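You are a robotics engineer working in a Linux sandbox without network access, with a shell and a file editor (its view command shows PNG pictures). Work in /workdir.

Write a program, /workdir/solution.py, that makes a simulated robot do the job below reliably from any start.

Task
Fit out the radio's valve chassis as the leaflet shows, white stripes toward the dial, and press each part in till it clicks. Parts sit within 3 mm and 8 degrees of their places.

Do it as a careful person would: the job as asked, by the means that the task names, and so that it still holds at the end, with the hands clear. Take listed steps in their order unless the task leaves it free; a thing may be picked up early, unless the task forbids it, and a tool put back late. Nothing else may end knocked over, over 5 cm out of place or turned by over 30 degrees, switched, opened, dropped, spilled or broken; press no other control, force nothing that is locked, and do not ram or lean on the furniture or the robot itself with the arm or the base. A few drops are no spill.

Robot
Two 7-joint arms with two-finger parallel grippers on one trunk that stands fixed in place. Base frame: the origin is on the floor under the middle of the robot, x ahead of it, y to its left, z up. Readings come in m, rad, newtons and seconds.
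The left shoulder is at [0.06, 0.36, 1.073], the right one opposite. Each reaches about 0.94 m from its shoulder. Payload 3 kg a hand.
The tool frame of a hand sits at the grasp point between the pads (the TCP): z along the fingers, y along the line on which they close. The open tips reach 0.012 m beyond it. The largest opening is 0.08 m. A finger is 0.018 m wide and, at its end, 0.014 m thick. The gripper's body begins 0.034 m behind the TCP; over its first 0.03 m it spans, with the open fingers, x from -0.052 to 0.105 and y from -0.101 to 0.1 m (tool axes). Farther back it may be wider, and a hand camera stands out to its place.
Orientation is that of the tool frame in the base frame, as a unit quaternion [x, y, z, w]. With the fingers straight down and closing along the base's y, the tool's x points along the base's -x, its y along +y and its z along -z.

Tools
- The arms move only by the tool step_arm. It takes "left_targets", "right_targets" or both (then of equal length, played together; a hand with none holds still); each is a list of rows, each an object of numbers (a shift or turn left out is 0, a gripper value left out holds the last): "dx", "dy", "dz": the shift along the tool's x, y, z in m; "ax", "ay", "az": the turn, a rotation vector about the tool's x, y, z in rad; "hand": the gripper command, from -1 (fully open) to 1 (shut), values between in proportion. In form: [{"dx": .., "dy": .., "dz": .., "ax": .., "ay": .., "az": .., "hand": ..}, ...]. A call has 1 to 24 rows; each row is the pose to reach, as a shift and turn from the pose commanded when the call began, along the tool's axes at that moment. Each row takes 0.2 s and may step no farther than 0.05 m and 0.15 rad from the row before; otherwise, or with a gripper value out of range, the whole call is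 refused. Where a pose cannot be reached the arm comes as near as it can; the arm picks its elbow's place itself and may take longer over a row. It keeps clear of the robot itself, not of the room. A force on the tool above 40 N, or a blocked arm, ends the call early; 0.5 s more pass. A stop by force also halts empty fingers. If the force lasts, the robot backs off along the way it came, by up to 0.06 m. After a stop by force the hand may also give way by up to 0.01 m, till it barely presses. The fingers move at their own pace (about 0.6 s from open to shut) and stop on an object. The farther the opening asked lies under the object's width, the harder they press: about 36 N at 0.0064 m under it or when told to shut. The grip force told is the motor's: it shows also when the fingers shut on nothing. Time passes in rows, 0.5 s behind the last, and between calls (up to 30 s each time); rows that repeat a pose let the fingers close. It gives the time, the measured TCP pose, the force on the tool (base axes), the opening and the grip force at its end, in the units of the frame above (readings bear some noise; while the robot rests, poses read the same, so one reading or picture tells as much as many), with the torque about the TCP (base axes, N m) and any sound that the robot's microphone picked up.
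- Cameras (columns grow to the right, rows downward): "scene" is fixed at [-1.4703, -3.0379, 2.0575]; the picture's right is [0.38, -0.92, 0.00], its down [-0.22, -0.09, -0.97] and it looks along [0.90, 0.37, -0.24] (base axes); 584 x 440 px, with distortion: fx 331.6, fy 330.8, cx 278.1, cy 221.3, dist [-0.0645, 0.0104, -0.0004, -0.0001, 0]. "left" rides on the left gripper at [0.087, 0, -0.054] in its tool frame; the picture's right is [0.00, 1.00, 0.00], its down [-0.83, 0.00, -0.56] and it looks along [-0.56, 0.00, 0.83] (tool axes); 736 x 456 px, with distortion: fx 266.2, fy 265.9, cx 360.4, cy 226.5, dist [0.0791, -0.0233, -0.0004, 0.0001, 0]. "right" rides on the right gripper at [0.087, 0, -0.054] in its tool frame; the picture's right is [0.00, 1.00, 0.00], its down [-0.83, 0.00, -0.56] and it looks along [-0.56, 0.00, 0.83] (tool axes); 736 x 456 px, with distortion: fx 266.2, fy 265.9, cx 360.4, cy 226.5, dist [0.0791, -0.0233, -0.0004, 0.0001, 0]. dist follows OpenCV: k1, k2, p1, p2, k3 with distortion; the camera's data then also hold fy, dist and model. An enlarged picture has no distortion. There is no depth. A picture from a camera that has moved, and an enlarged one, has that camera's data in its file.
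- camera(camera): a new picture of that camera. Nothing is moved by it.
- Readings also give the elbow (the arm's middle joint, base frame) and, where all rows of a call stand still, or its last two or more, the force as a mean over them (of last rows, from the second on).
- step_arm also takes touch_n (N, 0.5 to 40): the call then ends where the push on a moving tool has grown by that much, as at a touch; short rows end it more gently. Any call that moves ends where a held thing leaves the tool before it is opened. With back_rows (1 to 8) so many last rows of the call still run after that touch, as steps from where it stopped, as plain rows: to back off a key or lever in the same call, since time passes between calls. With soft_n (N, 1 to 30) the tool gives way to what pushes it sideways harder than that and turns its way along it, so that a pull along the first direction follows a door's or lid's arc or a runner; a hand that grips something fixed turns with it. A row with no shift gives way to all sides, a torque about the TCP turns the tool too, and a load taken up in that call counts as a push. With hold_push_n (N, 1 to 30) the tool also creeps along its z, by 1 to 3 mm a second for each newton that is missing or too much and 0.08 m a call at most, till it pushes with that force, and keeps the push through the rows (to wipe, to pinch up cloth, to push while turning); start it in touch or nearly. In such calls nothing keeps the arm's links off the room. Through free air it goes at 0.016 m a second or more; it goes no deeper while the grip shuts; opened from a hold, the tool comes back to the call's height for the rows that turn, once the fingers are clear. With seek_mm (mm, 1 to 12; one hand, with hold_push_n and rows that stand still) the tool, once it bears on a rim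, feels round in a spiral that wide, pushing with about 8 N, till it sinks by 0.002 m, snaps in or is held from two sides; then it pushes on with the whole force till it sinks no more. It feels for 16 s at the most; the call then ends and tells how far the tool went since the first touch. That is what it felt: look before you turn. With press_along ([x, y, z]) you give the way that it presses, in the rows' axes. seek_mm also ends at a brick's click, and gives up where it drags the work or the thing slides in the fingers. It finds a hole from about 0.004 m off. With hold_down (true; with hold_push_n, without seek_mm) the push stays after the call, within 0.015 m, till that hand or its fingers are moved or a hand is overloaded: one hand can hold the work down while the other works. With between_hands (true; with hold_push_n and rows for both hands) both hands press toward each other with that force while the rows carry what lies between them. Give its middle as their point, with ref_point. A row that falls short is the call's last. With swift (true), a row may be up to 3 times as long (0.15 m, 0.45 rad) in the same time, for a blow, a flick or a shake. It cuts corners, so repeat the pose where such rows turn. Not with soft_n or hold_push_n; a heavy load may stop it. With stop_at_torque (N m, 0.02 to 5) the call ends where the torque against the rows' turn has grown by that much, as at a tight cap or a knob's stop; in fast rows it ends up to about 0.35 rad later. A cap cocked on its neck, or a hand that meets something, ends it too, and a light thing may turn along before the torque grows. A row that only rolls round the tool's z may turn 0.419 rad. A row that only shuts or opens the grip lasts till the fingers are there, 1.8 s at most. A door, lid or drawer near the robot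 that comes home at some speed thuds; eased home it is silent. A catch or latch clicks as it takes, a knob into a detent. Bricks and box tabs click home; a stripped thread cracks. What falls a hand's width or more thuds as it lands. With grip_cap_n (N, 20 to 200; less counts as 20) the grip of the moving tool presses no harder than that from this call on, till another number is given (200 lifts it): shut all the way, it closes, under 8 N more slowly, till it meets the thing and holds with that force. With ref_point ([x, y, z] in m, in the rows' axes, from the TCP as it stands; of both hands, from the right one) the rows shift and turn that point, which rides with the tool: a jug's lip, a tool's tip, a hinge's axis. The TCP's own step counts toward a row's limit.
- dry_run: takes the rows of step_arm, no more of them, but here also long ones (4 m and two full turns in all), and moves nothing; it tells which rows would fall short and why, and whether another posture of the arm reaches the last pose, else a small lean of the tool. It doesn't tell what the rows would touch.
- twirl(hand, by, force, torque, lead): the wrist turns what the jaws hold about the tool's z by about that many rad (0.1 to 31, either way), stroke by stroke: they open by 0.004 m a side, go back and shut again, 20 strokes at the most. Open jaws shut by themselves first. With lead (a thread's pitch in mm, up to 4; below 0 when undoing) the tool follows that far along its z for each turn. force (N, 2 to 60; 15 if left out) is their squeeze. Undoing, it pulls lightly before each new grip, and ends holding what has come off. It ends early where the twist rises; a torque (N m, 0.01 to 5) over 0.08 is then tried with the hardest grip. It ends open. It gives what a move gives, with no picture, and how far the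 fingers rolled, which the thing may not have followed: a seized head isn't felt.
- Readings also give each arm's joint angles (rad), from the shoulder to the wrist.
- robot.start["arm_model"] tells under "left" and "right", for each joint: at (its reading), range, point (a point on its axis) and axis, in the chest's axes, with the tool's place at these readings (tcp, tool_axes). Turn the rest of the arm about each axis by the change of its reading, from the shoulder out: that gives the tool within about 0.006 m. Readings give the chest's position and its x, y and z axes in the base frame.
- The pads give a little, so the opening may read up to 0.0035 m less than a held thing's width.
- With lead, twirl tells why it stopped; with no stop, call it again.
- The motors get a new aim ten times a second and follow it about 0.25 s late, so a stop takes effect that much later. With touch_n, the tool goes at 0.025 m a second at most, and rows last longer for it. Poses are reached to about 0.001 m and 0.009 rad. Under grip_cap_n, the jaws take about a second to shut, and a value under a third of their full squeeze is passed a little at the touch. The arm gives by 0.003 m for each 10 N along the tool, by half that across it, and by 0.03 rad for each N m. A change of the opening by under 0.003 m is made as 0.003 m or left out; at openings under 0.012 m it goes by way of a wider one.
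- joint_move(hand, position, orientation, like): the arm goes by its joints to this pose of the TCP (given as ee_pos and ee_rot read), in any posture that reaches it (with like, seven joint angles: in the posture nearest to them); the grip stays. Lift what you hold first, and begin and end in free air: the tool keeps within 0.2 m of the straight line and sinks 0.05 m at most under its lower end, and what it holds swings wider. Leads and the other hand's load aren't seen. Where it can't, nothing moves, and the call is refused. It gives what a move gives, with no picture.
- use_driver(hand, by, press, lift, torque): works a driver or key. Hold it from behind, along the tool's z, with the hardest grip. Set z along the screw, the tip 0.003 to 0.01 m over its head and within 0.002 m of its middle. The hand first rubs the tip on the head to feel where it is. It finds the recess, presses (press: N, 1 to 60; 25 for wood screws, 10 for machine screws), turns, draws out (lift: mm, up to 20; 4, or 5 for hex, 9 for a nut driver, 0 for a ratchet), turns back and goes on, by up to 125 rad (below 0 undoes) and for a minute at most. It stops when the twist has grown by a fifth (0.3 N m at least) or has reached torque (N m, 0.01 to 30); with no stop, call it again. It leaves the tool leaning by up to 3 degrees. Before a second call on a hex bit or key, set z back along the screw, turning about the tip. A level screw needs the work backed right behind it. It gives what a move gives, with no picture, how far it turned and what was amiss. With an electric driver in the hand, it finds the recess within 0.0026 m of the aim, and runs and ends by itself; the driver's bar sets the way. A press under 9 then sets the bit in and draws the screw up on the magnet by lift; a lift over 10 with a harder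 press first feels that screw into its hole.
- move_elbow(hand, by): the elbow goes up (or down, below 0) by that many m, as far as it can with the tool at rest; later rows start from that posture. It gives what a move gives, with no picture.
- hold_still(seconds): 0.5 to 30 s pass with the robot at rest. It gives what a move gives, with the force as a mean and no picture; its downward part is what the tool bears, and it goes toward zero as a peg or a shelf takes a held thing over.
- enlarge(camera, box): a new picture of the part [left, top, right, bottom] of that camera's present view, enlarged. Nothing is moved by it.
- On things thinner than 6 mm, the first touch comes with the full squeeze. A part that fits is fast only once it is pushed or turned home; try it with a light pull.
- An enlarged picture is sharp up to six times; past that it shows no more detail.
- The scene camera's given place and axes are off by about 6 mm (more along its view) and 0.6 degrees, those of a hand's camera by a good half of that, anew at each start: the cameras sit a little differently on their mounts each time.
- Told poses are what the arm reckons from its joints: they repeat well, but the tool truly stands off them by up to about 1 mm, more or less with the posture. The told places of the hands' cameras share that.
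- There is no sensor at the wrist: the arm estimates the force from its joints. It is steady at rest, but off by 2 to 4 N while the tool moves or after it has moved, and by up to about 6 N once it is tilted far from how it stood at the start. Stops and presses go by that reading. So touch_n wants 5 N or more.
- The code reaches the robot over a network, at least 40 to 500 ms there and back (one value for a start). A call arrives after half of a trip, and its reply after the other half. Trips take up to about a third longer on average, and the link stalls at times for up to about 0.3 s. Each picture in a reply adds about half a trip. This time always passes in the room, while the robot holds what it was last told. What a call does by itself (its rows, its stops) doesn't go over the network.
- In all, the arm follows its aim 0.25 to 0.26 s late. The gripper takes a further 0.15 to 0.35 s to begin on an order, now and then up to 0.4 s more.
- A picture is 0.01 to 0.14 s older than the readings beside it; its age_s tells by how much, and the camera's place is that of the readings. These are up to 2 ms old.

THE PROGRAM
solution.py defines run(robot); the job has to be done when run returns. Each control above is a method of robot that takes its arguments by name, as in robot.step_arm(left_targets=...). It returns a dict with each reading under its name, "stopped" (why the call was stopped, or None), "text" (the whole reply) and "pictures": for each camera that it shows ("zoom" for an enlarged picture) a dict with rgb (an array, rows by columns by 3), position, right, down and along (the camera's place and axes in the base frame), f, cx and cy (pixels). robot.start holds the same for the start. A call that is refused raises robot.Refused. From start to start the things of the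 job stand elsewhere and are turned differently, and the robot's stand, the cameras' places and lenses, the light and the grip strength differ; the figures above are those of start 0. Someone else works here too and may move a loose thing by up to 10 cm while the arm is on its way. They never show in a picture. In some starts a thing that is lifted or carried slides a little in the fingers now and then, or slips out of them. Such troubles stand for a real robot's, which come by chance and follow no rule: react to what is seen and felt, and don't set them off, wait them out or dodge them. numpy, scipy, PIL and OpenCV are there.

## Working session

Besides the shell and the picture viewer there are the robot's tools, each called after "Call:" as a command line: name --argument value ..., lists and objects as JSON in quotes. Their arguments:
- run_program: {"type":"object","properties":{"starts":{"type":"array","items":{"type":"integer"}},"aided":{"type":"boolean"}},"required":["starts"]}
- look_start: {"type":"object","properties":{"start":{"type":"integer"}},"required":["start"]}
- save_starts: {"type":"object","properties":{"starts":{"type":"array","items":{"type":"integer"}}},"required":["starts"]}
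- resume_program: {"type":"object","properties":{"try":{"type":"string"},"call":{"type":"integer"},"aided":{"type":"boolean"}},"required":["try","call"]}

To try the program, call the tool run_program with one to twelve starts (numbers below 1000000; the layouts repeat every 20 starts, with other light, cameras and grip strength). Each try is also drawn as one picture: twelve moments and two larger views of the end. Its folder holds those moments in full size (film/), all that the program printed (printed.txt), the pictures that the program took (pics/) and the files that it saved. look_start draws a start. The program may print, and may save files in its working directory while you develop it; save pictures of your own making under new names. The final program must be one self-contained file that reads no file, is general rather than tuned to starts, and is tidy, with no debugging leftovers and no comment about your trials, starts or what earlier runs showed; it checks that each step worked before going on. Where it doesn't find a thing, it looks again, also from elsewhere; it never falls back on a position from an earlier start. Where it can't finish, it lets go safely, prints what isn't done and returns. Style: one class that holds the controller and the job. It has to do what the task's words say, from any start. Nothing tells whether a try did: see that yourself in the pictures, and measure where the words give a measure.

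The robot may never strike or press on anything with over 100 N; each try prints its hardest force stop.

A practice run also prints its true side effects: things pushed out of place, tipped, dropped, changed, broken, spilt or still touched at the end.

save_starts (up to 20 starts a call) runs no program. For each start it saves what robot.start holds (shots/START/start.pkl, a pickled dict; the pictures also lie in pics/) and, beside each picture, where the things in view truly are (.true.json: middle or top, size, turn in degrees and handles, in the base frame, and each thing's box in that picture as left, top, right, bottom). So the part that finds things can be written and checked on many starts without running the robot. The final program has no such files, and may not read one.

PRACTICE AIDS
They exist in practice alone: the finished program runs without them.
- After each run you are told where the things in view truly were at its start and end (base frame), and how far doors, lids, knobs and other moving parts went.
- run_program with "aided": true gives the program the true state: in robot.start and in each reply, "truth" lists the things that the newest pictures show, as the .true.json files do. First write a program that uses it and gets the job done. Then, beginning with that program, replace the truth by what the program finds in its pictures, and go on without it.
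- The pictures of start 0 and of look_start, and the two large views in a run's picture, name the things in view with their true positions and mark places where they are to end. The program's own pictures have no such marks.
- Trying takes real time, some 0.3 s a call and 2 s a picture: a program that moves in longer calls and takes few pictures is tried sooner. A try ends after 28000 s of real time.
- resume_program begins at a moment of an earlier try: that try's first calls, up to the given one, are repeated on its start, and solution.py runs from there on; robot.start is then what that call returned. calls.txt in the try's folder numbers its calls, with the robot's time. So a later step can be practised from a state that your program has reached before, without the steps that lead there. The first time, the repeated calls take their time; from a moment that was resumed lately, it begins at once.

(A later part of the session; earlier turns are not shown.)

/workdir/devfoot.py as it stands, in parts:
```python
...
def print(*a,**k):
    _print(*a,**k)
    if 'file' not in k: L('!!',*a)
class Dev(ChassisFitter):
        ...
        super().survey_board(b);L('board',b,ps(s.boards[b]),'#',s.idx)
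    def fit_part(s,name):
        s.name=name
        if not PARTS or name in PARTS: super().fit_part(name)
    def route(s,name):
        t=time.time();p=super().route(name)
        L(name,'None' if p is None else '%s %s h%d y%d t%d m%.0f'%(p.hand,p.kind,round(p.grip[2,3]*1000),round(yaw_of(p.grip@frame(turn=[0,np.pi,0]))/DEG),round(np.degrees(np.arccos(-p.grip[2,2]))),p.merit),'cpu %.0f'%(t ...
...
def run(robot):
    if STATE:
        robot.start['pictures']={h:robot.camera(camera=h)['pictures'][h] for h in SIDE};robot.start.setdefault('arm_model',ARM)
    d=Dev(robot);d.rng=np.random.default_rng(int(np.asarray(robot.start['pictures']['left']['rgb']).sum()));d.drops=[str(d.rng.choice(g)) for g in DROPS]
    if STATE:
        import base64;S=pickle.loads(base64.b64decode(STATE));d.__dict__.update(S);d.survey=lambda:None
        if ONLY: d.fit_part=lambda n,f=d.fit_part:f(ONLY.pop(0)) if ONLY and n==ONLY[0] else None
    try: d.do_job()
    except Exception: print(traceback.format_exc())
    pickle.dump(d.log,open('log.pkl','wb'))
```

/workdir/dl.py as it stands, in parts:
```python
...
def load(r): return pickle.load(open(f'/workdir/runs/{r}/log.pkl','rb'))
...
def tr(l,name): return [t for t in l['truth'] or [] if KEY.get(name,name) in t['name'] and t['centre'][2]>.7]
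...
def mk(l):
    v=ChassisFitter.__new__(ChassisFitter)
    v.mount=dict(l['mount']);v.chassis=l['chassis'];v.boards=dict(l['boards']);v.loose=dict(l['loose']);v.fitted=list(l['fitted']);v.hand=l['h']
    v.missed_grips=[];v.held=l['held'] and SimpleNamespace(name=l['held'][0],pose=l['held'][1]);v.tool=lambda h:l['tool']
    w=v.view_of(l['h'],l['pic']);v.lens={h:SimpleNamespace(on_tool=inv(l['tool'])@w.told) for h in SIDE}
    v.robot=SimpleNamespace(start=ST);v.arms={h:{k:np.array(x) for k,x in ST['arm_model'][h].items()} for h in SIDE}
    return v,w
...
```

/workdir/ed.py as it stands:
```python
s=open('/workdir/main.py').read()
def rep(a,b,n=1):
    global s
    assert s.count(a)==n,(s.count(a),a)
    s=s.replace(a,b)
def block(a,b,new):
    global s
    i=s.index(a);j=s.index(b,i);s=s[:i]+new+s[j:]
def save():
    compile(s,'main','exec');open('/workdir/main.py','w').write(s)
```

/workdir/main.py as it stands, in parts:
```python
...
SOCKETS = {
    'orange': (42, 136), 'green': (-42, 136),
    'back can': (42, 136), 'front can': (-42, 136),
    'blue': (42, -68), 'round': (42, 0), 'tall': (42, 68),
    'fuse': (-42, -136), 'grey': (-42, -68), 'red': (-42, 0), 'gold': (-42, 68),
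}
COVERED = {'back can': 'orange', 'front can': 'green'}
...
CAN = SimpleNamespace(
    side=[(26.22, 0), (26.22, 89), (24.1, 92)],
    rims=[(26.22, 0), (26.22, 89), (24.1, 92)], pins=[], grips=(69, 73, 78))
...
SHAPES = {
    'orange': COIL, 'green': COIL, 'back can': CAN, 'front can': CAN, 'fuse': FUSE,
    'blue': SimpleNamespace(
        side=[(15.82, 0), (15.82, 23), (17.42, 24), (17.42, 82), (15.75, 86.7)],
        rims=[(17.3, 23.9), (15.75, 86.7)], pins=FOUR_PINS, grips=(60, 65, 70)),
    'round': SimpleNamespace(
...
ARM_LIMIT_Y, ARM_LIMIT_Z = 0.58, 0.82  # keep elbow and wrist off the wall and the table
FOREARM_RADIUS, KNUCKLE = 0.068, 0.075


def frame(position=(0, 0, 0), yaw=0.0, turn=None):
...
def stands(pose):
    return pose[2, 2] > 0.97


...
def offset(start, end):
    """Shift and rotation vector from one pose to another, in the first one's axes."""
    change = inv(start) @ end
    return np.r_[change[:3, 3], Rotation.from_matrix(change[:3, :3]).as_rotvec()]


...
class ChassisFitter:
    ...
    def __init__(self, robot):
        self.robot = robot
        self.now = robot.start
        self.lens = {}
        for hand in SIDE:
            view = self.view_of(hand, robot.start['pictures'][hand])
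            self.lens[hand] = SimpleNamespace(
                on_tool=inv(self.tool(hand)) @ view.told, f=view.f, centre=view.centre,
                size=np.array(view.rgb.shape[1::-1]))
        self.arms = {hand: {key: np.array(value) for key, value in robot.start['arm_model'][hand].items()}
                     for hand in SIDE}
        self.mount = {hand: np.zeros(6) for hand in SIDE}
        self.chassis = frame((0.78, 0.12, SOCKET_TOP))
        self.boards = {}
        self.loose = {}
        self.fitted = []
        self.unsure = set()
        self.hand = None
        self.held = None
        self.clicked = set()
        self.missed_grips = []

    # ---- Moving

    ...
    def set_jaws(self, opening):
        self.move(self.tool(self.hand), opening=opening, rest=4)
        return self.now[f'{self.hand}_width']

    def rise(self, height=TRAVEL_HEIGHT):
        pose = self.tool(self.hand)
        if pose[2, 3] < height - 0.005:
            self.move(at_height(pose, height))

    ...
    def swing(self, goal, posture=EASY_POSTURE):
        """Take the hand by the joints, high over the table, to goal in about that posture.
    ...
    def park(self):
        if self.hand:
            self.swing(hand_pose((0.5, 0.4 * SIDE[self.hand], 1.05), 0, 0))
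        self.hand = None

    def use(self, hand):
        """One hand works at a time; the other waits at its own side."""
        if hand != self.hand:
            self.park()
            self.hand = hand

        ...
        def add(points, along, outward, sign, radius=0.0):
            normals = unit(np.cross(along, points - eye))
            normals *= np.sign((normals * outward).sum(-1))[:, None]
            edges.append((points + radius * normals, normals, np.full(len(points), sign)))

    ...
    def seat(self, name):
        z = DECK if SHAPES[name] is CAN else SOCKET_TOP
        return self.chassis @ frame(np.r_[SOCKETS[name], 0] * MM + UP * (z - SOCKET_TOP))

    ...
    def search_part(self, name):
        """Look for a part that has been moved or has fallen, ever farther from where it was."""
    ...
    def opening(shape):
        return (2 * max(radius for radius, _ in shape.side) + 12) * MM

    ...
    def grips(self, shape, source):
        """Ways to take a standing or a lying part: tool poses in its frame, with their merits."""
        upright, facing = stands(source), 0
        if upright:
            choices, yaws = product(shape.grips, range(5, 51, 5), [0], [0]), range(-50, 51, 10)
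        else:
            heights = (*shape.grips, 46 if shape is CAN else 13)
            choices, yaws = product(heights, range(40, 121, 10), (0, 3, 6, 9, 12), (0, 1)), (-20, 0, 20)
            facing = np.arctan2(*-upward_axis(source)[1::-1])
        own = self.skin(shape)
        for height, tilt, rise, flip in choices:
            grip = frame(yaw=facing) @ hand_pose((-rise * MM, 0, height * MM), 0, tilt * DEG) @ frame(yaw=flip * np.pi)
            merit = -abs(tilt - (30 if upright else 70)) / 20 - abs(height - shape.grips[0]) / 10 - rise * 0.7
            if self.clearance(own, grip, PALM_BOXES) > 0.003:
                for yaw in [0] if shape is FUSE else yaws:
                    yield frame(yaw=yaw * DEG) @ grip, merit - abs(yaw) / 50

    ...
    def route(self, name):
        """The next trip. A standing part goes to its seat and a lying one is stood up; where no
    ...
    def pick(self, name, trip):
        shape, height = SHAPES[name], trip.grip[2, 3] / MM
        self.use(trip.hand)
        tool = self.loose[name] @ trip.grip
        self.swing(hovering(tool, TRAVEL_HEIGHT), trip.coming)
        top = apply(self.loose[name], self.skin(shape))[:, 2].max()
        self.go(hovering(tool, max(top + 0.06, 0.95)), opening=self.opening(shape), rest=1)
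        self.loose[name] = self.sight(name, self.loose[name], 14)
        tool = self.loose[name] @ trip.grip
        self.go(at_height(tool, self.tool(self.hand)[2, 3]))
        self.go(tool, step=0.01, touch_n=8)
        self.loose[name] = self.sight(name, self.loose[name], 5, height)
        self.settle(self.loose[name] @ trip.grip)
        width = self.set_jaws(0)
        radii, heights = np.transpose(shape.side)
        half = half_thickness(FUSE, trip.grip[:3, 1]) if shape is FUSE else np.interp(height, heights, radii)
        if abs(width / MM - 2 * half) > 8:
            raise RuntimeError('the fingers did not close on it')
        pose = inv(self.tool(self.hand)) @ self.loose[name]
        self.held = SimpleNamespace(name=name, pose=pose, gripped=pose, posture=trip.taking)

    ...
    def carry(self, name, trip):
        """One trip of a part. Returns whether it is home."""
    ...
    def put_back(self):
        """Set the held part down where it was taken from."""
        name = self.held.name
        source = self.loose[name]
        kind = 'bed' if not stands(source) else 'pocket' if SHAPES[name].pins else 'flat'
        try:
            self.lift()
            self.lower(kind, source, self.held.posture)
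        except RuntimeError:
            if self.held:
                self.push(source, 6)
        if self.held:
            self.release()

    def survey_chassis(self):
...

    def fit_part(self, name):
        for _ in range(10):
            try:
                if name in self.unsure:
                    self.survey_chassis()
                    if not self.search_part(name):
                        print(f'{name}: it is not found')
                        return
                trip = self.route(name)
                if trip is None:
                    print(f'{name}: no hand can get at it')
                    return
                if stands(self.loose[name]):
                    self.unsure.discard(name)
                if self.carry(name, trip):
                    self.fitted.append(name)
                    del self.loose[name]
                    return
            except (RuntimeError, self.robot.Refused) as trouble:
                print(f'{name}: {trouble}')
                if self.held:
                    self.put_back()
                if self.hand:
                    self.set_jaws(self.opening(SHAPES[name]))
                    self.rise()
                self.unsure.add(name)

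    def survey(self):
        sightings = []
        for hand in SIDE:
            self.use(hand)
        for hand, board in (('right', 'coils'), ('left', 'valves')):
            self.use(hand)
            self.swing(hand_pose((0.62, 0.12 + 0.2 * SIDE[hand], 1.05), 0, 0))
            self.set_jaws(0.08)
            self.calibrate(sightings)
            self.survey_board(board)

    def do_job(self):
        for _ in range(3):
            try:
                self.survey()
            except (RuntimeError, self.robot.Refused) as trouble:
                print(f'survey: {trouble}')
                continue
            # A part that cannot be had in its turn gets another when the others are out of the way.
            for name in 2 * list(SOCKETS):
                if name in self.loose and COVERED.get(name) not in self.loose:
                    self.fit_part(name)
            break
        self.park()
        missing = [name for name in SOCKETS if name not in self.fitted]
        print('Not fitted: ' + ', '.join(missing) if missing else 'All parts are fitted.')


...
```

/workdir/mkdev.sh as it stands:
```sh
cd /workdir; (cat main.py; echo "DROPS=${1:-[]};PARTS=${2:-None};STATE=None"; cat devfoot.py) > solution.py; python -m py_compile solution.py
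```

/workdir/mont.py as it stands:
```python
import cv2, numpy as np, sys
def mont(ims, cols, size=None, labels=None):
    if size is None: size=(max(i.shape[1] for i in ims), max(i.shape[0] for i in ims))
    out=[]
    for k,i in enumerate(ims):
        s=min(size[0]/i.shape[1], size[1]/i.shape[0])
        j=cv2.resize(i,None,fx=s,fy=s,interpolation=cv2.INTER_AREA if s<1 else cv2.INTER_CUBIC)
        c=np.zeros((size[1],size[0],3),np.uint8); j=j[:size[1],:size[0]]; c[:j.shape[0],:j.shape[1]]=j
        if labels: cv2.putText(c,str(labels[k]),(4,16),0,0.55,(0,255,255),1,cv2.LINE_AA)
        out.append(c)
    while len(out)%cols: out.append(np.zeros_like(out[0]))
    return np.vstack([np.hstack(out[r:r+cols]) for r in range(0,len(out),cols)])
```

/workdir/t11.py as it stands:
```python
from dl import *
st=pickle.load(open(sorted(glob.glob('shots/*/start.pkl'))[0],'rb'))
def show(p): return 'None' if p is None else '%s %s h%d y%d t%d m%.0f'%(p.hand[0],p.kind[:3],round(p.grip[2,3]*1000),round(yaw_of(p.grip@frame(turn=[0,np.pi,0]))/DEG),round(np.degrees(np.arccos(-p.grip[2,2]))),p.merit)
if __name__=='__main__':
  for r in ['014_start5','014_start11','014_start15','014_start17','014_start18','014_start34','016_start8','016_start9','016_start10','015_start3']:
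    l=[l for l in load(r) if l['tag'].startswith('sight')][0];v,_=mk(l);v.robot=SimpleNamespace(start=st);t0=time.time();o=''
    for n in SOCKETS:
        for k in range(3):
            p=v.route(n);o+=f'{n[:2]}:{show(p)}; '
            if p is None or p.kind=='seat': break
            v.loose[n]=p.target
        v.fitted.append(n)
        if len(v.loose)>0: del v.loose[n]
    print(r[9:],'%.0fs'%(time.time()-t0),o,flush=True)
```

View /workdir/v/a.png

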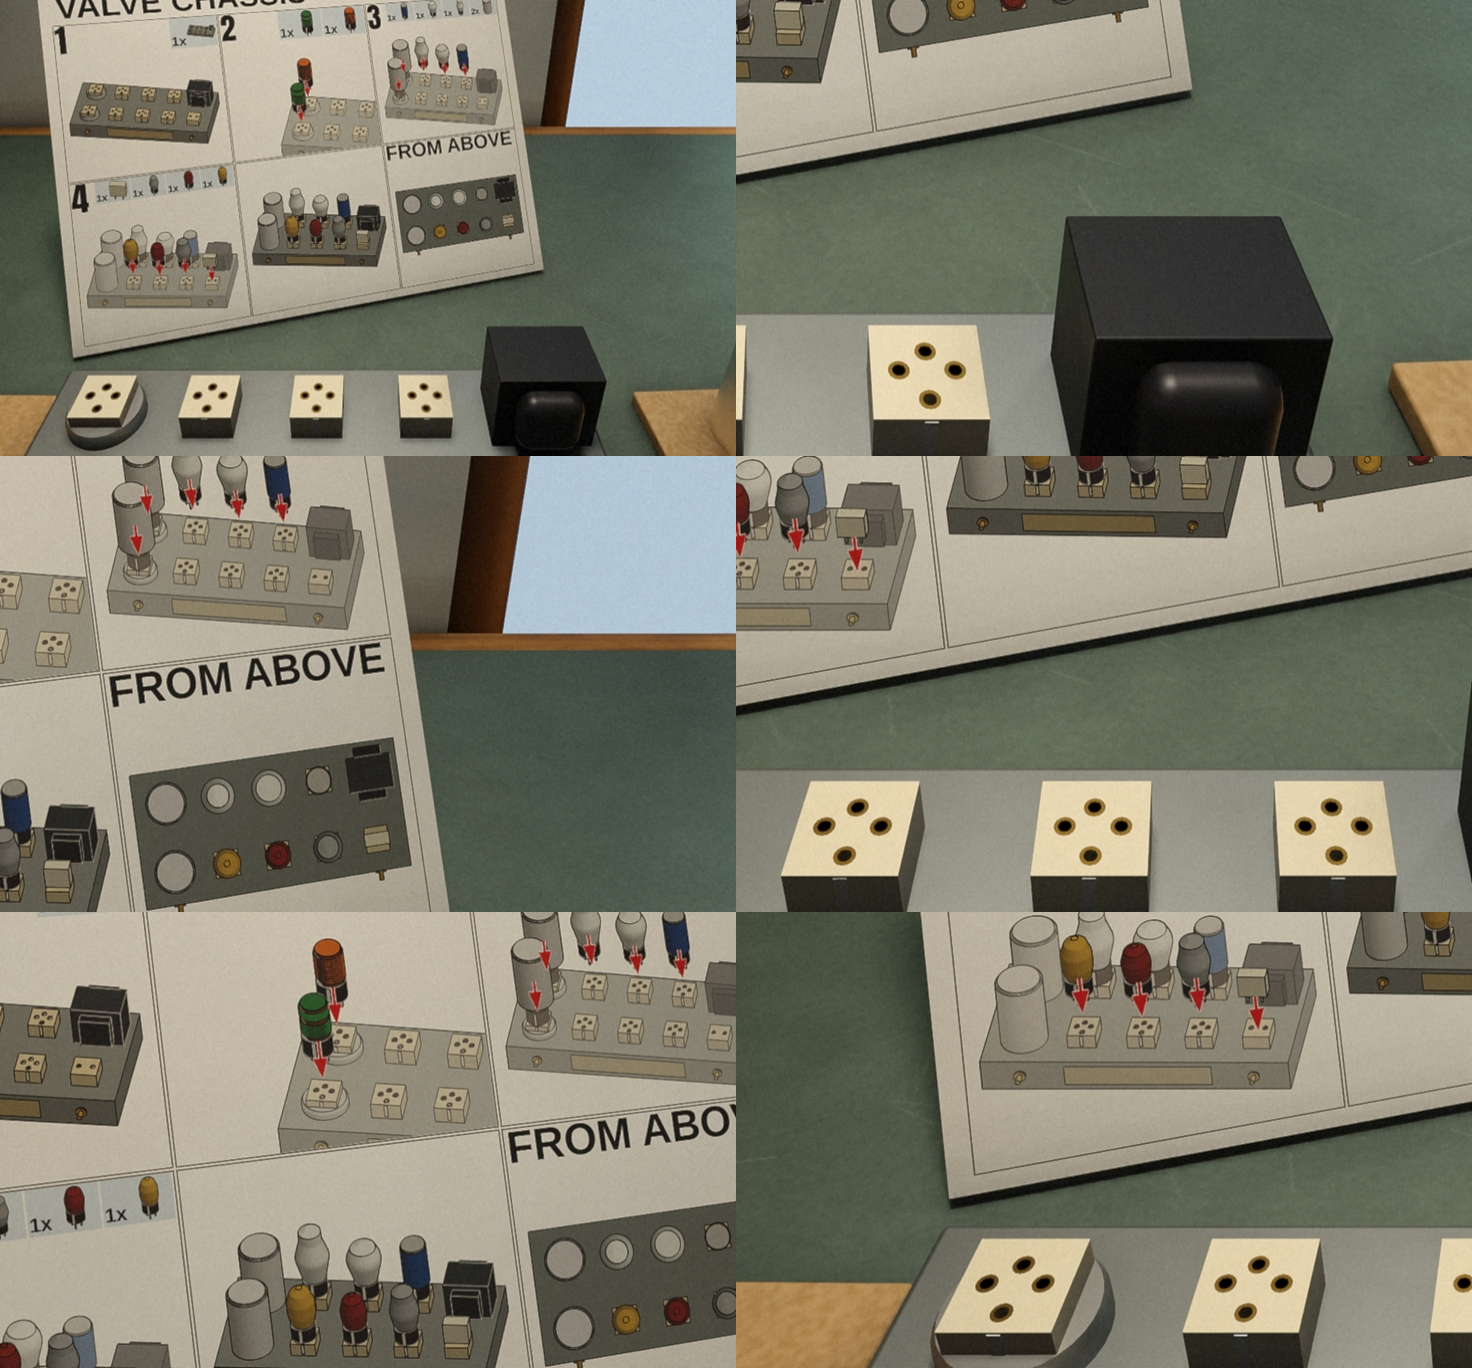

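```bash
cd /workdir && grep -h -A1 "SEARCH" runs/023_start*/dev.txt | cut -c1-130 | uniq -w 40 | head -40; cat runs/023_start*/printed.txt | uniq -c | head -30
```

```text
  SEARCH back can True [802.6 -145.5 777.6 y-8.5] axis [ 9.9 -1.5 -0. ] err[-7.4  1.  -0.5] yaw-1 tilt91 # 36 cpu 237
back can None cpu 2 t 329.4
--
  SEARCH front can True [928.1 -94.4 765.9 y-100.9] axis [-1.9 -9.8  0. ] err[ 3.4 10.2 -1. ] yaw0 tilt90 # 58 cpu 372
front can None cpu 1 t 576.2
--
  SEARCH back can True [797.4 -142.1 776.6 y-11.2] axis [ 9.8 -1.9  0.1] err[-8.3  1.7 -1.2] yaw-0 tilt90 # 66 cpu 79
back can right bed h46 y-160 t90 m1 cpu 2 t 637.6
--
  SEARCH back can False [797.4 -142.1 776.6 y-11.2] axis [ 9.8 -1.9  0.1] err[-8.3  1.7 -1.2] yaw-0 tilt90 # 113 cpu 623
!! back can: it is not found
--
  SEARCH front can True [928.2 -94.5 766.3 y-101.0] axis [-1.9 -9.8 -0.1] err[ 3.5 10.2 -0.9] yaw0 tilt90 # 121 cpu 76
front can None cpu 1 t 1136.1
--
  SEARCH back can True [857.4 -69.2 767.0 y-1.5] axis [10.  -0.3  0. ] err[-14.1   1.    1.1] yaw1 tilt90 # 31 cpu 86
back can None cpu 1 t 315.8
--
  SEARCH front can True [830.8 -252.5 752.4 y2.0] axis [ 0.  0. 10.] err[0.8 0.5 0.4] yaw0 tilt0 # 41 cpu 24
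front can right pocket h69 y0 t20 m16 cpu 2 t 386.6
--
  SEARCH back can True [857.8 -69.5 766.3 y-1.4] axis [10.  -0.3  0. ] err[-13.7   0.7   0.4] yaw1 tilt90 # 58 cpu 104
back can None cpu 1 t 552.0
--
  SEARCH back can True [806.6 -154.6 752.0 y2.0] axis [ 0.  0. 10.] err[-0.4  0.4  0. ] yaw-3 tilt0 # 32 cpu 20
back can right pocket h73 y-30 t20 m16 cpu 2 t 259.8
--
  SEARCH front can True [1003.4 -345.3 767.0 y141.7] axis [-7.8  6.2 -0.1] err[ 7.4 -5.3 -0.2] yaw180 tilt90 # 57 cpu 237
front can right pocket h78 y-20 t40 m-2 cpu 0 t 518.4
--
  SEARCH front can True [667.6 -151.4 771.8 y-50.0] axis [ 0. -0. 10.] err[ 0.6 -0.4 -0.2] yaw-126 tilt0 # 69 cpu 18
front can left seat h73 y0 t30 m18 cpu 0 t 602.9
--
  SEARCH back can True [820.1 -166.6 751.7 y0.0] axis [ 0.  0. 10.] err[ 0.1 -0.6 -0.3] yaw0 tilt0 # 29 cpu 22
back can right pocket h78 y-40 t5 m12 cpu 1 t 206.7
--
  SEARCH front can True [830.8 -235.4 786.8 y2.2] axis [ 9.7  0.4 -2.4] err[-4.   0.1  0.9] yaw-3 tilt104 # 48 cpu 85
front can right bed h46 y160 t120 m-3 cpu 2 t 382.6
--
  SEARCH front can True [830.1 -235.6 787.2 y2.3] axis [ 9.7  0.4 -2.4] err[-4.6  0.   1.2] yaw-3 tilt104 # 56 cpu 18
      1 back can: it slipped out of the fingers
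      1 back can: no hand can get at it
      1 front can: it slipped out of the fingers
      1 front can: no hand can get at it
      1 back can: the hand did not get there (out of reach)
      1 back can: it is not found
      1 front can: no hand can get at it
      1 Not fitted: back can, front can, blue, round, tall, fuse, grey, red, gold
      1 back can: it slipped out of the fingers
      1 back can: no hand can get at it
      1 front can: it slipped out of the fingers
      1 back can: no hand can get at it
      1 Not fitted: back can, blue, round, tall, fuse, grey, red, gold
      1 back can: it slipped out of the fingers
      1 front can: it slipped out of the fingers
      1 Not fitted: blue, round, tall, fuse, grey, red, gold
      1 back can: it slipped out of the fingers
      1 front can: it slipped out of the fingers
     19 front can: the hand did not get there (out of reach)
      1 Not fitted: front can, blue, round, tall, fuse, grey, red, gold
```

```bash
cd /workdir && cat > e2.py <<'E'
from ed import *
rep('''            heights = (*shape.grips, 46 if shape is CAN else 13)
''','''            heights = (*shape.grips, 46, 30, 15) if shape is CAN else (*shape.grips, 13)
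''')
save()
E
python e2.py; cat > t20.py <<'E'
from dl import *
from t11 import show
for r,i,n in [('023_start10',36,'back can'),('023_start10',58,'front can'),('023_start10',66,'back can'),('023_start12',31,'back can'),('023_start8',57,'front can'),('023_start9',48,'front can')]:
    L=load(r);l=L[i+1] if i+1<len(L) else L[i];v,w=mk(l);t0=time.time();o=''
    print(r,i,n,v.loose[n][:3,3]*1000,v.loose[n][:3,2]*10,list(v.loose))
    for k in range(4):
        p=v.route(n);o+=show(p)+'; '
        if p is None or p.kind=='seat': break
        v.loose[n]=p.target
    print('   ',o,'%.0fs'%(time.time()-t0))
E
python t20.py
```

```text
023_start10 36 back can [ 802.6 -145.5  777.6] [ 9.9 -1.5 -0. ] ['back can', 'front can', 'blue', 'fuse', 'round', 'tall', 'grey', 'red', 'gold']
    None;  3s
023_start10 58 front can [928.1 -94.4 765.9] [-1.9 -9.8  0. ] ['back can', 'front can', 'blue', 'fuse', 'round', 'tall', 'grey', 'red', 'gold']
    None;  2s
023_start10 66 back can [ 797.4 -142.1  776.6] [ 9.8 -1.9  0.1] ['back can', 'front can', 'blue', 'fuse', 'round', 'tall', 'grey', 'red', 'gold']
    r bed h46 y-160 t90 m1; l poc h73 y0 t40 m16; l sea h69 y0 t10 m17;  6s
023_start12 31 back can [857.4 -69.2 767. ] [10.  -0.3  0. ] ['back can', 'front can', 'blue', 'fuse', 'round', 'tall', 'grey', 'red', 'gold']
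    None;  2s
023_start8 57 front can [1003.4 -345.3  767. ] [-7.8  6.2 -0.1] ['front can', 'blue', 'fuse', 'round', 'tall', 'grey', 'red', 'gold']
    r poc h78 y-20 t40 m-2; l sea h73 y0 t30 m18;  1s
023_start9 48 front can [ 830.8 -235.4  786.8] [ 9.7  0.4 -2.4] ['front can', 'blue', 'fuse', 'round', 'tall', 'grey', 'red', 'gold']
    r bed h46 y160 t120 m-3; l poc h73 y0 t40 m16; l sea h73 y0 t30 m18;  6s
```

```bash
cd /workdir && sed -i 's/product(heights, range(40, 121, 10), (0, 3, 6, 9, 12), (0, 1)), (-20, 0, 20)/product(heights, range(40, 141, 10), (0, 3, 6, 9, 12), (0, 1)), (-20, 0, 20)/' main.py && python t20.py | grep -v "^023"; cat t18.py
```

```text
    None;  4s
    None;  2s
    r bed h46 y-160 t90 m1; l poc h73 y0 t40 m16; l sea h69 y0 t10 m17;  6s
    None;  2s
    r poc h78 y-20 t40 m-2; l sea h73 y0 t30 m18;  1s
    r bed h46 y160 t120 m-3; l poc h73 y0 t40 m16; l sea h73 y0 t30 m18;  7s
# replay search_part on logged overviews: first three wide views and, if there, close ones
from dl import *
def replay(r,i,n):
    L=load(r);v=mk(L[i])[0];sh=SHAPES[n];t=tr(L[i],n);t=t[0]
    W=[v.cover(mk(L[j])[1],n) for j in range(i,i+3)];last=v.loose[n];place=np.r_[last[:2,3],RACK]
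    H=sh.side[-1][1]*MM;pin=.016*bool(sh.pins)
    def e(T): return (apply(T,[0,0,(H-pin)/2])-t['centre'])*1000
    t0=time.time();fits=[v.locate(W,sh,g,W[0]) for g in (last,v.seat(n),v.store(n))]
    print(r,i,n,t['centre'],t['tilt'],'guesses',[round(q,2) for _,q in fits])
    C=list(v.candidates(W,sh,place));fits=[v.locate(W,sh,g,w) for g,w in C]
    print('  cands near truth',[(k,int(norm(e(g)))) for k,(g,w) in enumerate(C) if norm(e(g))<25],'%.0fs'%(time.time()-t0))
    for k in np.argsort([-q for _,q in fits])[:3]: print('  ',k,'%.2f'%fits[k][1],e(fits[k][0]),fits[k][0][2,:3]*10,flush=True)
if __name__=='__main__':
    from multiprocessing import Pool
    Pool(2).starmap(replay,[('018_start4',177,'fuse'),('018_start4',157,'fuse'),('018_start7',99,'fuse'),('018_start3',70,'fuse')],1)
```

```bash
cd /workdir && sed -i 's/range(40, 141, 10)/range(40, 121, 10)/' main.py && grep -n -A12 "right bed h46 y-160" runs/023_start10/dev.txt | cut -c1-170; python - <<'E'
from dl import *
L=load('023_start10')
for i in range(64,80):
    t=tr(L[i],'back can');print(i,L[i]['tag'],L[i]['h'],L[i]['tool'][:3,3]*1000,[(x['centre'],x['tilt']) for x in t])
E
```

```text
48:back can right bed h46 y-160 t90 m1 cpu 2 t 637.6
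49-   REFUSED joint_move it found no way there; nothing moved [0.8808707260246935, -0.16277708059396034, 1.02] [-0.1  1.3  0.6  0.9 -0.2  0.9 -2.7] [-0.152, 0.503, 0.435,
50-   REFUSED joint_move it found no way there; nothing moved [0.8808707260246935, -0.16277708059396034, 1.02] [-0.1  1.3  0.6  0.9 -0.2  0.9 -2.7] [0.066, 1.124, 0.346, 
51-!! back can: the hand did not get there (out of reach)
52-  chassis [ 0.2 -0.1 -0.2  0. ]
53-board coils [744.6 -210.2 752.0 y-2.0] # 68
54-  SEARCH back can False [797.4 -142.1 776.6 y-11.2] axis [ 9.8 -1.9  0.1] err[-8.3  1.7 -1.2] yaw-0 tilt90 # 113 cpu 623
55-!! back can: it is not found
56-  chassis [ 0.   0.3 -0.1 -0. ]
57-board coils [744.6 -210.2 752.0 y-2.0] # 115
58-  SEARCH front can True [928.2 -94.5 766.3 y-101.0] axis [-1.9 -9.8 -0.1] err[ 3.5 10.2 -0.9] yaw0 tilt90 # 121 cpu 76
59-front can None cpu 1 t 1136.1
60-!! front can: no hand can get at it
64 overview back can right [ 722.6 -150.3 1049.5] [([0.842, -0.151, 0.778], 90), ([0.918, -0.139, 0.767], 90)]
65 overview back can right [ 740.3  -71.2 1050.1] [([0.842, -0.151, 0.778], 90), ([0.918, -0.139, 0.767], 90)]
66 overview back can right [ 739.9 -230.8 1049.8] [([0.842, -0.151, 0.778], 90), ([0.918, -0.139, 0.767], 90)]
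67 overview back can left [ 677.3  120.8 1049.8] [([0.842, -0.151, 0.778], 90), ([0.918, -0.139, 0.767], 90)]
68 overview back can right [ 623.9 -211.4 1049.8] [([0.842, -0.151, 0.778], 90), ([0.918, -0.139, 0.767], 90)]
69 overview back can right [ 677.5 -143.4 1049.8] [([0.842, -0.151, 0.778], 90), ([0.918, -0.139, 0.767], 90)]
70 overview back can right [ 739.9  -63.4 1050.2] [([0.842, -0.151, 0.778], 90), ([0.918, -0.139, 0.767], 90)]
71 overview back can right [ 740.3 -221.8 1049.5] [([0.842, -0.151, 0.778], 90), ([0.918, -0.139, 0.767], 90)]
72 overview back can right [ 722.2 -150.8 1049.7] [([0.842, -0.151, 0.778], 90), ([0.918, -0.139, 0.767], 90)]
73 overview back can right [ 739.8  -71.3 1050.8] [([0.842, -0.151, 0.778], 90), ([0.918, -0.139, 0.767], 90)]
74 overview back can right [ 739.8 -230.5 1050. ] [([0.842, -0.151, 0.778], 90), ([0.918, -0.139, 0.767], 90)]
75 overview back can right [ 739.9  -99.7 1050. ] [([0.842, -0.151, 0.778], 90), ([0.918, -0.139, 0.767], 90)]
76 overview back can right [ 739.8  -19.8 1050. ] [([0.842, -0.151, 0.778], 90), ([0.918, -0.139, 0.767], 90)]
77 overview back can right [ 740.3 -180.4 1049.7] [([0.842, -0.151, 0.778], 90), ([0.918, -0.139, 0.767], 90)]
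78 overview back can right [ 722.5 -151.  1050.4] [([0.842, -0.151, 0.778], 90), ([0.918, -0.139, 0.767], 90)]
79 overview back can right [ 740.3  -71.8 1050.1] [([0.842, -0.151, 0.778], 90), ([0.918, -0.139, 0.767], 90)]
```

```bash
cd /workdir && cat > e3.py <<'E'
from ed import *
block('''    def fit_part(self, name):''','''    def survey(self):''','''    def advance(self, name):
        """Take a part one trip further. Returns False if there is no way to do so for now."""
        if name in self.unsure:
            self.survey_chassis()
            if not self.search_part(name):
                print(f'{name}: it is not found')
                self.tries[name] -= TRIES // 2
                return False
            self.unsure.discard(name)
        if name in self.clicked and norm(offset(self.loose[name], self.seat(name))[:3]) < 0.004:
            home = True
        else:
            trip = self.route(name)
            if trip is None:
                return False
            if not stands(self.loose[name]):
                self.unsure.add(name)
            home = self.carry(name, trip)
        if home:
            self.fitted.append(name)
            del self.loose[name]
        return True

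    def attempt(self, name):
        """Advance a part; after a trouble, let go of it safely and have it looked for anew."""
        try:
            if not self.advance(name):
                return False
        except (RuntimeError, ValueError, self.robot.Refused) as trouble:
            print(f'{name}: {trouble}')
            if self.held:
                self.put_back()
            if self.hand:
                self.set_jaws(self.opening(SHAPES[name]))
                self.rise()
            self.unsure.add(name)
        self.tries[name] -= 1
        return True

    def due(self):
        """The parts still to be fitted, in the leaflet's order; a can has to wait for its coil."""
        return [name for name in SOCKETS
                if name in self.loose and self.tries[name] > 0 and COVERED.get(name) not in self.loose]

''')
block('''    def do_job(self):''','''        self.park()
        missing''','''    def do_job(self):
        for _ in range(3):
            try:
                self.survey()
            except (RuntimeError, ValueError, self.robot.Refused) as trouble:
                print(f'survey: {trouble}')
                continue
            while any(self.attempt(name) for name in self.due()):
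                pass
            break
''')
rep('''        self.missed_grips = []
''','''        self.missed_grips = []
        self.tries = dict.fromkeys(SOCKETS, TRIES)
''')
rep('''FOREARM_RADIUS, KNUCKLE = 0.068, 0.075
''','''FOREARM_RADIUS, KNUCKLE = 0.068, 0.075
TRIES = 10  # trips that may be spent on one part
''')
rep('''        tool = self.loose[name] @ trip.grip
        self.swing(hovering''','''        tool = self.loose[name] @ trip.grip
        self.missed_grips.append(tool)  # struck off again once the part is held
        self.swing(hovering''')
rep('''            raise RuntimeError('the fingers did not close on it')
''','''            raise RuntimeError('the fingers did not close on it')
        self.missed_grips.pop()
''')
rep('''        except RuntimeError:
            if self.held:''','''        except (RuntimeError, ValueError):
            if self.held:''')
save()
d=open('devfoot.py').read()
a=d.index("    def fit_part(s,name):");b=d.index("    def route(s,name):")
d=d[:a]+'''    def attempt(s,name):
        s.name=name;return super().attempt(name)
    def due(s): return [n for n in super().due() if not PARTS or n in PARTS]
'''+d[b:]
d=d.replace("        if ONLY: d.fit_part=lambda n,f=d.fit_part:f(ONLY.pop(0)) if ONLY and n==ONLY[0] else None\n","        if ONLY: d.due=lambda f=d.due:[n for n in f() if n in ONLY]\n")
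open('devfoot.py','w').write(d)
E
python e3.py && cp main.py main_v3.py && sh mkdev.sh && awk 'length>120{print FILENAME": "FNR}' main.py
```

```text
main.py: 347
```

Call:
run_program --starts '[20,21,22,23,24,26]' --aided true

```text
start 20: the program ran to its end; ended at 1593 s after 747 calls; force stops 0; side effects: none; picture: runs/024_start20/film.png
truly, at the start (base frame, m): valve chassis middle [0.77, 0.109, 0.79], turned -87.0 degrees; gold radio valve middle [0.675, 0.369, 0.805], turned -104.0 degrees; red radio valve middle [0.649, 0.498, 0.8], turned -59.0 degrees; grey radio valve middle [0.662, 0.434, 0.808], turned -69.0 degrees; tall clear radio valve middle [0.72, 0.513, 0.818], turned -49.0 degrees; round clear radio valve middle [0.733, 0.448, 0.806], turned -94.0 degrees; green coil middle [0.65, -0.264, 0.797], turned -72.0 degrees; orange coil middle [0.667, -0.133, 0.797], turned -117.0 degrees; blue capacitor middle [0.739, -0.142, 0.806], turned -82.0 degrees; white fuse plug middle [0.658, -0.198, 0.78], turned -97.0 degrees; screening can middle [0.809, -0.178, 0.798], turned -97.0 degrees; screening can middle [0.799, -0.257, 0.798], turned -97.0 degrees; coil board middle [0.731, -0.208, 0.756], turned -97.0 degrees; valve board middle [0.733, 0.448, 0.756], turned -79.0 degrees
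truly, at the end (base frame, m): valve chassis middle [0.77, 0.109, 0.79], turned -87.0 degrees; gold radio valve middle [0.731, 0.175, 0.837], turned -87.0 degrees; red radio valve middle [0.734, 0.107, 0.832], turned -87.0 degrees; grey radio valve middle [0.738, 0.039, 0.84], turned -86.0 degrees; tall clear radio valve middle [0.815, 0.179, 0.85], turned -87.0 degrees; round clear radio valve middle [0.818, 0.112, 0.838], turned -87.0 degrees; green coil middle [0.727, 0.243, 0.829], turned -87.0 degrees; orange coil middle [0.811, 0.247, 0.829], turned -87.0 degrees; blue capacitor middle [0.822, 0.043, 0.838], turned -87.0 degrees; white fuse plug middle [0.742, -0.029, 0.813], turned -87.0 degrees; screening can middle [0.811, 0.247, 0.831], turned -80.0 degrees; screening can middle [0.8, -0.256, 0.798], turned -104.0 degrees; valve board middle [0.733, 0.448, 0.756], turned -79.0 degrees; coil board middle [0.731, -0.208, 0.756], turned -97.0 degrees
back can: it slipped out of the fingers
front can: its socket is not seen
front can: its socket is not seen
front can: its socket is not seen
front can: its socket is not seen
front can: its socket is not seen
front can: its socket is not seen
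front can: its socket is not seen
front can: its socket is not seen
front can: it slipped out of the fingers
front can: its socket is not seen
Not fitted: front can

start 21: the program ran to its end; ended at 643 s after 365 calls; force stops 0; side effects: none; picture: runs/024_start21/film.png
truly, at the start (base frame, m): valve chassis middle [0.781, 0.133, 0.79], turned -90.0 degrees; gold radio valve middle [0.688, 0.37, 0.805], turned -116.0 degrees; red radio valve middle [0.689, 0.502, 0.8], turned -71.0 degrees; grey radio valve middle [0.688, 0.436, 0.808], turned -81.0 degrees; tall clear radio valve middle [0.762, 0.501, 0.818], turned -61.0 degrees; round clear radio valve middle [0.761, 0.435, 0.806], turned -106.0 degrees; green coil middle [0.696, -0.274, 0.797], turned -63.0 degrees; orange coil middle [0.691, -0.142, 0.797], turned -108.0 degrees; blue capacitor middle [0.764, -0.14, 0.806], turned -73.0 degrees; white fuse plug middle [0.693, -0.208, 0.78], turned -88.0 degrees; screening can middle [0.839, -0.163, 0.798], turned -88.0 degrees; screening can middle [0.842, -0.243, 0.798], turned -88.0 degrees; coil board middle [0.766, -0.206, 0.756], turned -88.0 degrees
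truly, at the end (base frame, m): valve chassis middle [0.781, 0.133, 0.79], turned -90.0 degrees; gold radio valve middle [0.745, 0.201, 0.837], turned -90.0 degrees; red radio valve middle [0.745, 0.133, 0.832], turned -90.0 degrees; grey radio valve middle [0.745, 0.065, 0.84], turned -90.0 degrees; tall clear radio valve middle [0.829, 0.2, 0.85], turned -90.0 degrees; round clear radio valve middle [0.829, 0.132, 0.838], turned -90.0 degrees; green coil middle [0.745, 0.269, 0.829], turned -90.0 degrees; orange coil middle [0.829, 0.268, 0.829], turned -90.0 degrees; blue capacitor middle [0.829, 0.064, 0.838], turned -90.0 degrees; white fuse plug middle [0.745, -0.003, 0.812], turned -90.0 degrees; screening can middle [0.829, 0.268, 0.831], turned -89.0 degrees; screening can middle [0.745, 0.269, 0.831], turned -90.0 degrees; valve board middle [0.761, 0.435, 0.756], turned -91.0 degrees; coil board middle [0.766, -0.206, 0.756], turned -88.0 degrees
All parts are fitted.

start 22: the program ran to its end; ended at 823 s after 430 calls; force stops 0; side effects: none; picture: runs/024_start22/film.png
truly, at the start (base frame, m): valve chassis middle [0.795, 0.121, 0.79], turned -94.0 degrees; gold radio valve middle [0.686, 0.383, 0.805], turned -109.0 degrees; red radio valve middle [0.672, 0.514, 0.8], turned -64.0 degrees; grey radio valve middle [0.679, 0.449, 0.808], turned -74.0 degrees; tall clear radio valve middle [0.745, 0.522, 0.818], turned -54.0 degrees; round clear radio valve middle [0.751, 0.456, 0.806], turned -99.0 degrees; green coil middle [0.687, -0.285, 0.797], turned -63.0 degrees; orange coil middle [0.681, -0.153, 0.797], turned -108.0 degrees; blue capacitor middle [0.754, -0.15, 0.806], turned -73.0 degrees; white fuse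 plug middle [0.684, -0.219, 0.78], turned -88.0 degrees; screening can middle [0.829, -0.173, 0.798], turned -88.0 degrees; screening can middle [0.832, -0.253, 0.798], turned -88.0 degrees; coil board middle [0.757, -0.216, 0.756], turned -88.0 degrees
truly, at the end (base frame, m): valve chassis middle [0.795, 0.121, 0.79], turned -94.0 degrees; gold radio valve middle [0.764, 0.191, 0.837], turned -94.0 degrees; red radio valve middle [0.759, 0.123, 0.832], turned -94.0 degrees; grey radio valve middle [0.755, 0.055, 0.84], turned -94.0 degrees; tall clear radio valve middle [0.848, 0.186, 0.85], turned -94.0 degrees; round clear radio valve middle [0.843, 0.118, 0.838], turned -93.0 degrees; blue capacitor middle [0.839, 0.05, 0.838], turned -93.0 degrees; white fuse plug middle [0.751, -0.012, 0.812], turned -94.0 degrees; screening can middle [0.852, 0.253, 0.831], turned -92.0 degrees; screening can middle [0.768, 0.259, 0.831], turned -93.0 degrees; valve board middle [0.751, 0.456, 0.756], turned -84.0 degrees; coil board middle [0.757, -0.216, 0.756], turned -88.0 degrees
round: its socket is not seen
All parts are fitted.

start 23: the program ran to its end; ended at 851 s after 401 calls; force stops 1, the hardest at 40 N; side effects: none; picture: runs/024_start23/film.png
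truly, at the start (base frame, m): valve chassis middle [0.792, 0.11, 0.79], turned -95.0 degrees; gold radio valve middle [0.702, 0.379, 0.805], turned -123.0 degrees; red radio valve middle [0.72, 0.509, 0.8], turned -78.0 degrees; grey radio valve middle [0.711, 0.444, 0.808], turned -88.0 degrees; tall clear radio valve middle [0.793, 0.499, 0.818], turned -68.0 degrees; round clear radio valve middle [0.784, 0.434, 0.806], turned -113.0 degrees; green coil middle [0.653, -0.279, 0.797], turned -68.0 degrees; orange coil middle [0.661, -0.147, 0.797], turned -113.0 degrees; blue capacitor middle [0.734, -0.151, 0.806], turned -78.0 degrees; white fuse plug middle [0.657, -0.213, 0.78], turned -93.0 degrees; screening can middle [0.806, -0.181, 0.798], turned -93.0 degrees; screening can middle [0.802, -0.261, 0.798], turned -93.0 degrees; coil board middle [0.73, -0.217, 0.756], turned -93.0 degrees; valve board middle [0.784, 0.434, 0.756], turned -98.0 degrees
truly, at the end (base frame, m): valve chassis middle [0.792, 0.11, 0.79], turned -95.0 degrees; gold radio valve middle [0.762, 0.181, 0.837], turned -95.0 degrees; red radio valve middle [0.756, 0.113, 0.832], turned -95.0 degrees; grey radio valve middle [0.751, 0.046, 0.84], turned -95.0 degrees; tall clear radio valve middle [0.846, 0.174, 0.85], turned -95.0 degrees; round clear radio valve middle [0.84, 0.106, 0.838], turned -94.0 degrees; green coil middle [0.768, 0.249, 0.829], turned -93.0 degrees; orange coil middle [0.851, 0.242, 0.829], turned -95.0 degrees; blue capacitor middle [0.834, 0.038, 0.838], turned -94.0 degrees; white fuse plug middle [0.745, -0.022, 0.812], turned -95.0 degrees; screening can middle [0.851, 0.242, 0.831], turned -94.0 degrees; screening can middle [0.768, 0.249,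 0.831], turned -94.0 degrees; valve board middle [0.784, 0.434, 0.756], turned -98.0 degrees; coil board middle [0.73, -0.217, 0.756], turned -93.0 degrees
orange: it slipped out of the fingers
All parts are fitted.

start 24: the program ran to its end; ended at 747 s after 398 calls; force stops 0; side effects: none; picture: runs/024_start24/film.png
truly, at the start (base frame, m): valve chassis middle [0.766, 0.131, 0.79], turned -91.0 degrees; gold radio valve middle [0.705, 0.384, 0.805], turned -109.0 degrees; red radio valve middle [0.69, 0.515, 0.8], turned -64.0 degrees; grey radio valve middle [0.698, 0.45, 0.808], turned -74.0 degrees; tall clear radio valve middle [0.763, 0.523, 0.818], turned -54.0 degrees; round clear radio valve middle [0.77, 0.458, 0.806], turned -99.0 degrees; green coil middle [0.656, -0.264, 0.797], turned -71.0 degrees; orange coil middle [0.67, -0.132, 0.797], turned -116.0 degrees; blue capacitor middle [0.743, -0.14, 0.806], turned -81.0 degrees; white fuse plug middle [0.663, -0.198, 0.78], turned -96.0 degrees; screening can middle [0.813, -0.174, 0.798], turned -96.0 degrees; screening can middle [0.805, -0.254, 0.798], turned -96.0 degrees; coil board middle [0.736, -0.206, 0.756], turned -96.0 degrees; valve board middle [0.77, 0.458, 0.756], turned -84.0 degrees
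truly, at the end (base frame, m): valve chassis middle [0.766, 0.131, 0.79], turned -91.0 degrees; gold radio valve middle [0.731, 0.2, 0.837], turned -91.0 degrees; red radio valve middle [0.73, 0.132, 0.832], turned -91.0 degrees; grey radio valve middle [0.729, 0.064, 0.84], turned -91.0 degrees; tall clear radio valve middle [0.815, 0.199, 0.85], turned -92.0 degrees; round clear radio valve middle [0.814, 0.131, 0.838], turned -90.0 degrees; orange coil middle [0.817, 0.267, 0.829], turned -91.0 degrees; blue capacitor middle [0.813, 0.062, 0.838], turned -90.0 degrees; white fuse plug middle [0.727, -0.004, 0.812], turned -91.0 degrees; screening can middle [0.817, 0.267, 0.831], turned -92.0 degrees; screening can middle [0.733, 0.268, 0.831], turned -91.0 degrees; valve board middle [0.77, 0.458, 0.756], turned -84.0 degrees; coil board middle [0.736, -0.206, 0.756], turned -96.0 degrees
truly, parts that move: book mailer front wall turns from 90 (shut) to 0 (open) degrees: 0 at the start, 0 to 0 on the way, 0 at the end
tall: its socket is not seen
All parts are fitted.

start 26: the program ran to its end; ended at 664 s after 350 calls; force stops 0; side effects: none; picture: runs/024_start26/film.png
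truly, at the start (base frame, m): valve chassis middle [0.776, 0.115, 0.79], turned -89.0 degrees; gold radio valve middle [0.679, 0.383, 0.805], turned -121.0 degrees; red radio valve middle [0.692, 0.514, 0.8], turned -76.0 degrees; grey radio valve middle [0.686, 0.448, 0.808], turned -86.0 degrees; tall clear radio valve middle [0.765, 0.507, 0.818], turned -66.0 degrees; round clear radio valve middle [0.758, 0.441, 0.806], turned -111.0 degrees; green coil middle [0.667, -0.27, 0.797], turned -70.0 degrees; orange coil middle [0.678, -0.138, 0.797], turned -115.0 degrees; blue capacitor middle [0.751, -0.144, 0.806], turned -80.0 degrees; white fuse plug middle [0.673, -0.204, 0.78], turned -95.0 degrees; screening can middle [0.822, -0.177, 0.798], turned -95.0 degrees; screening can middle [0.816, -0.256, 0.798], turned -95.0 degrees; coil board middle [0.745, -0.21, 0.756], turned -95.0 degrees
truly, at the end (base frame, m): valve chassis middle [0.776, 0.115, 0.79], turned -89.0 degrees; gold radio valve middle [0.739, 0.182, 0.837], turned -89.0 degrees; red radio valve middle [0.74, 0.114, 0.832], turned -89.0 degrees; grey radio valve middle [0.741, 0.046, 0.84], turned -89.0 degrees; tall clear radio valve middle [0.823, 0.183, 0.85], turned -89.0 degrees; round clear radio valve middle [0.824, 0.115, 0.838], turned -89.0 degrees; orange coil middle [0.822, 0.251, 0.829], turned -89.0 degrees; blue capacitor middle [0.825, 0.047, 0.838], turned -89.0 degrees; white fuse plug middle [0.741, -0.022, 0.812], turned -89.0 degrees; screening can middle [0.822, 0.251, 0.831], turned -90.0 degrees; screening can middle [0.738, 0.25, 0.831], turned -90.0 degrees; valve board middle [0.758, 0.441, 0.756], turned -96.0 degrees; coil board middle [0.745, -0.21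, 0.756], turned -95.0 degrees
All parts are fitted.
```

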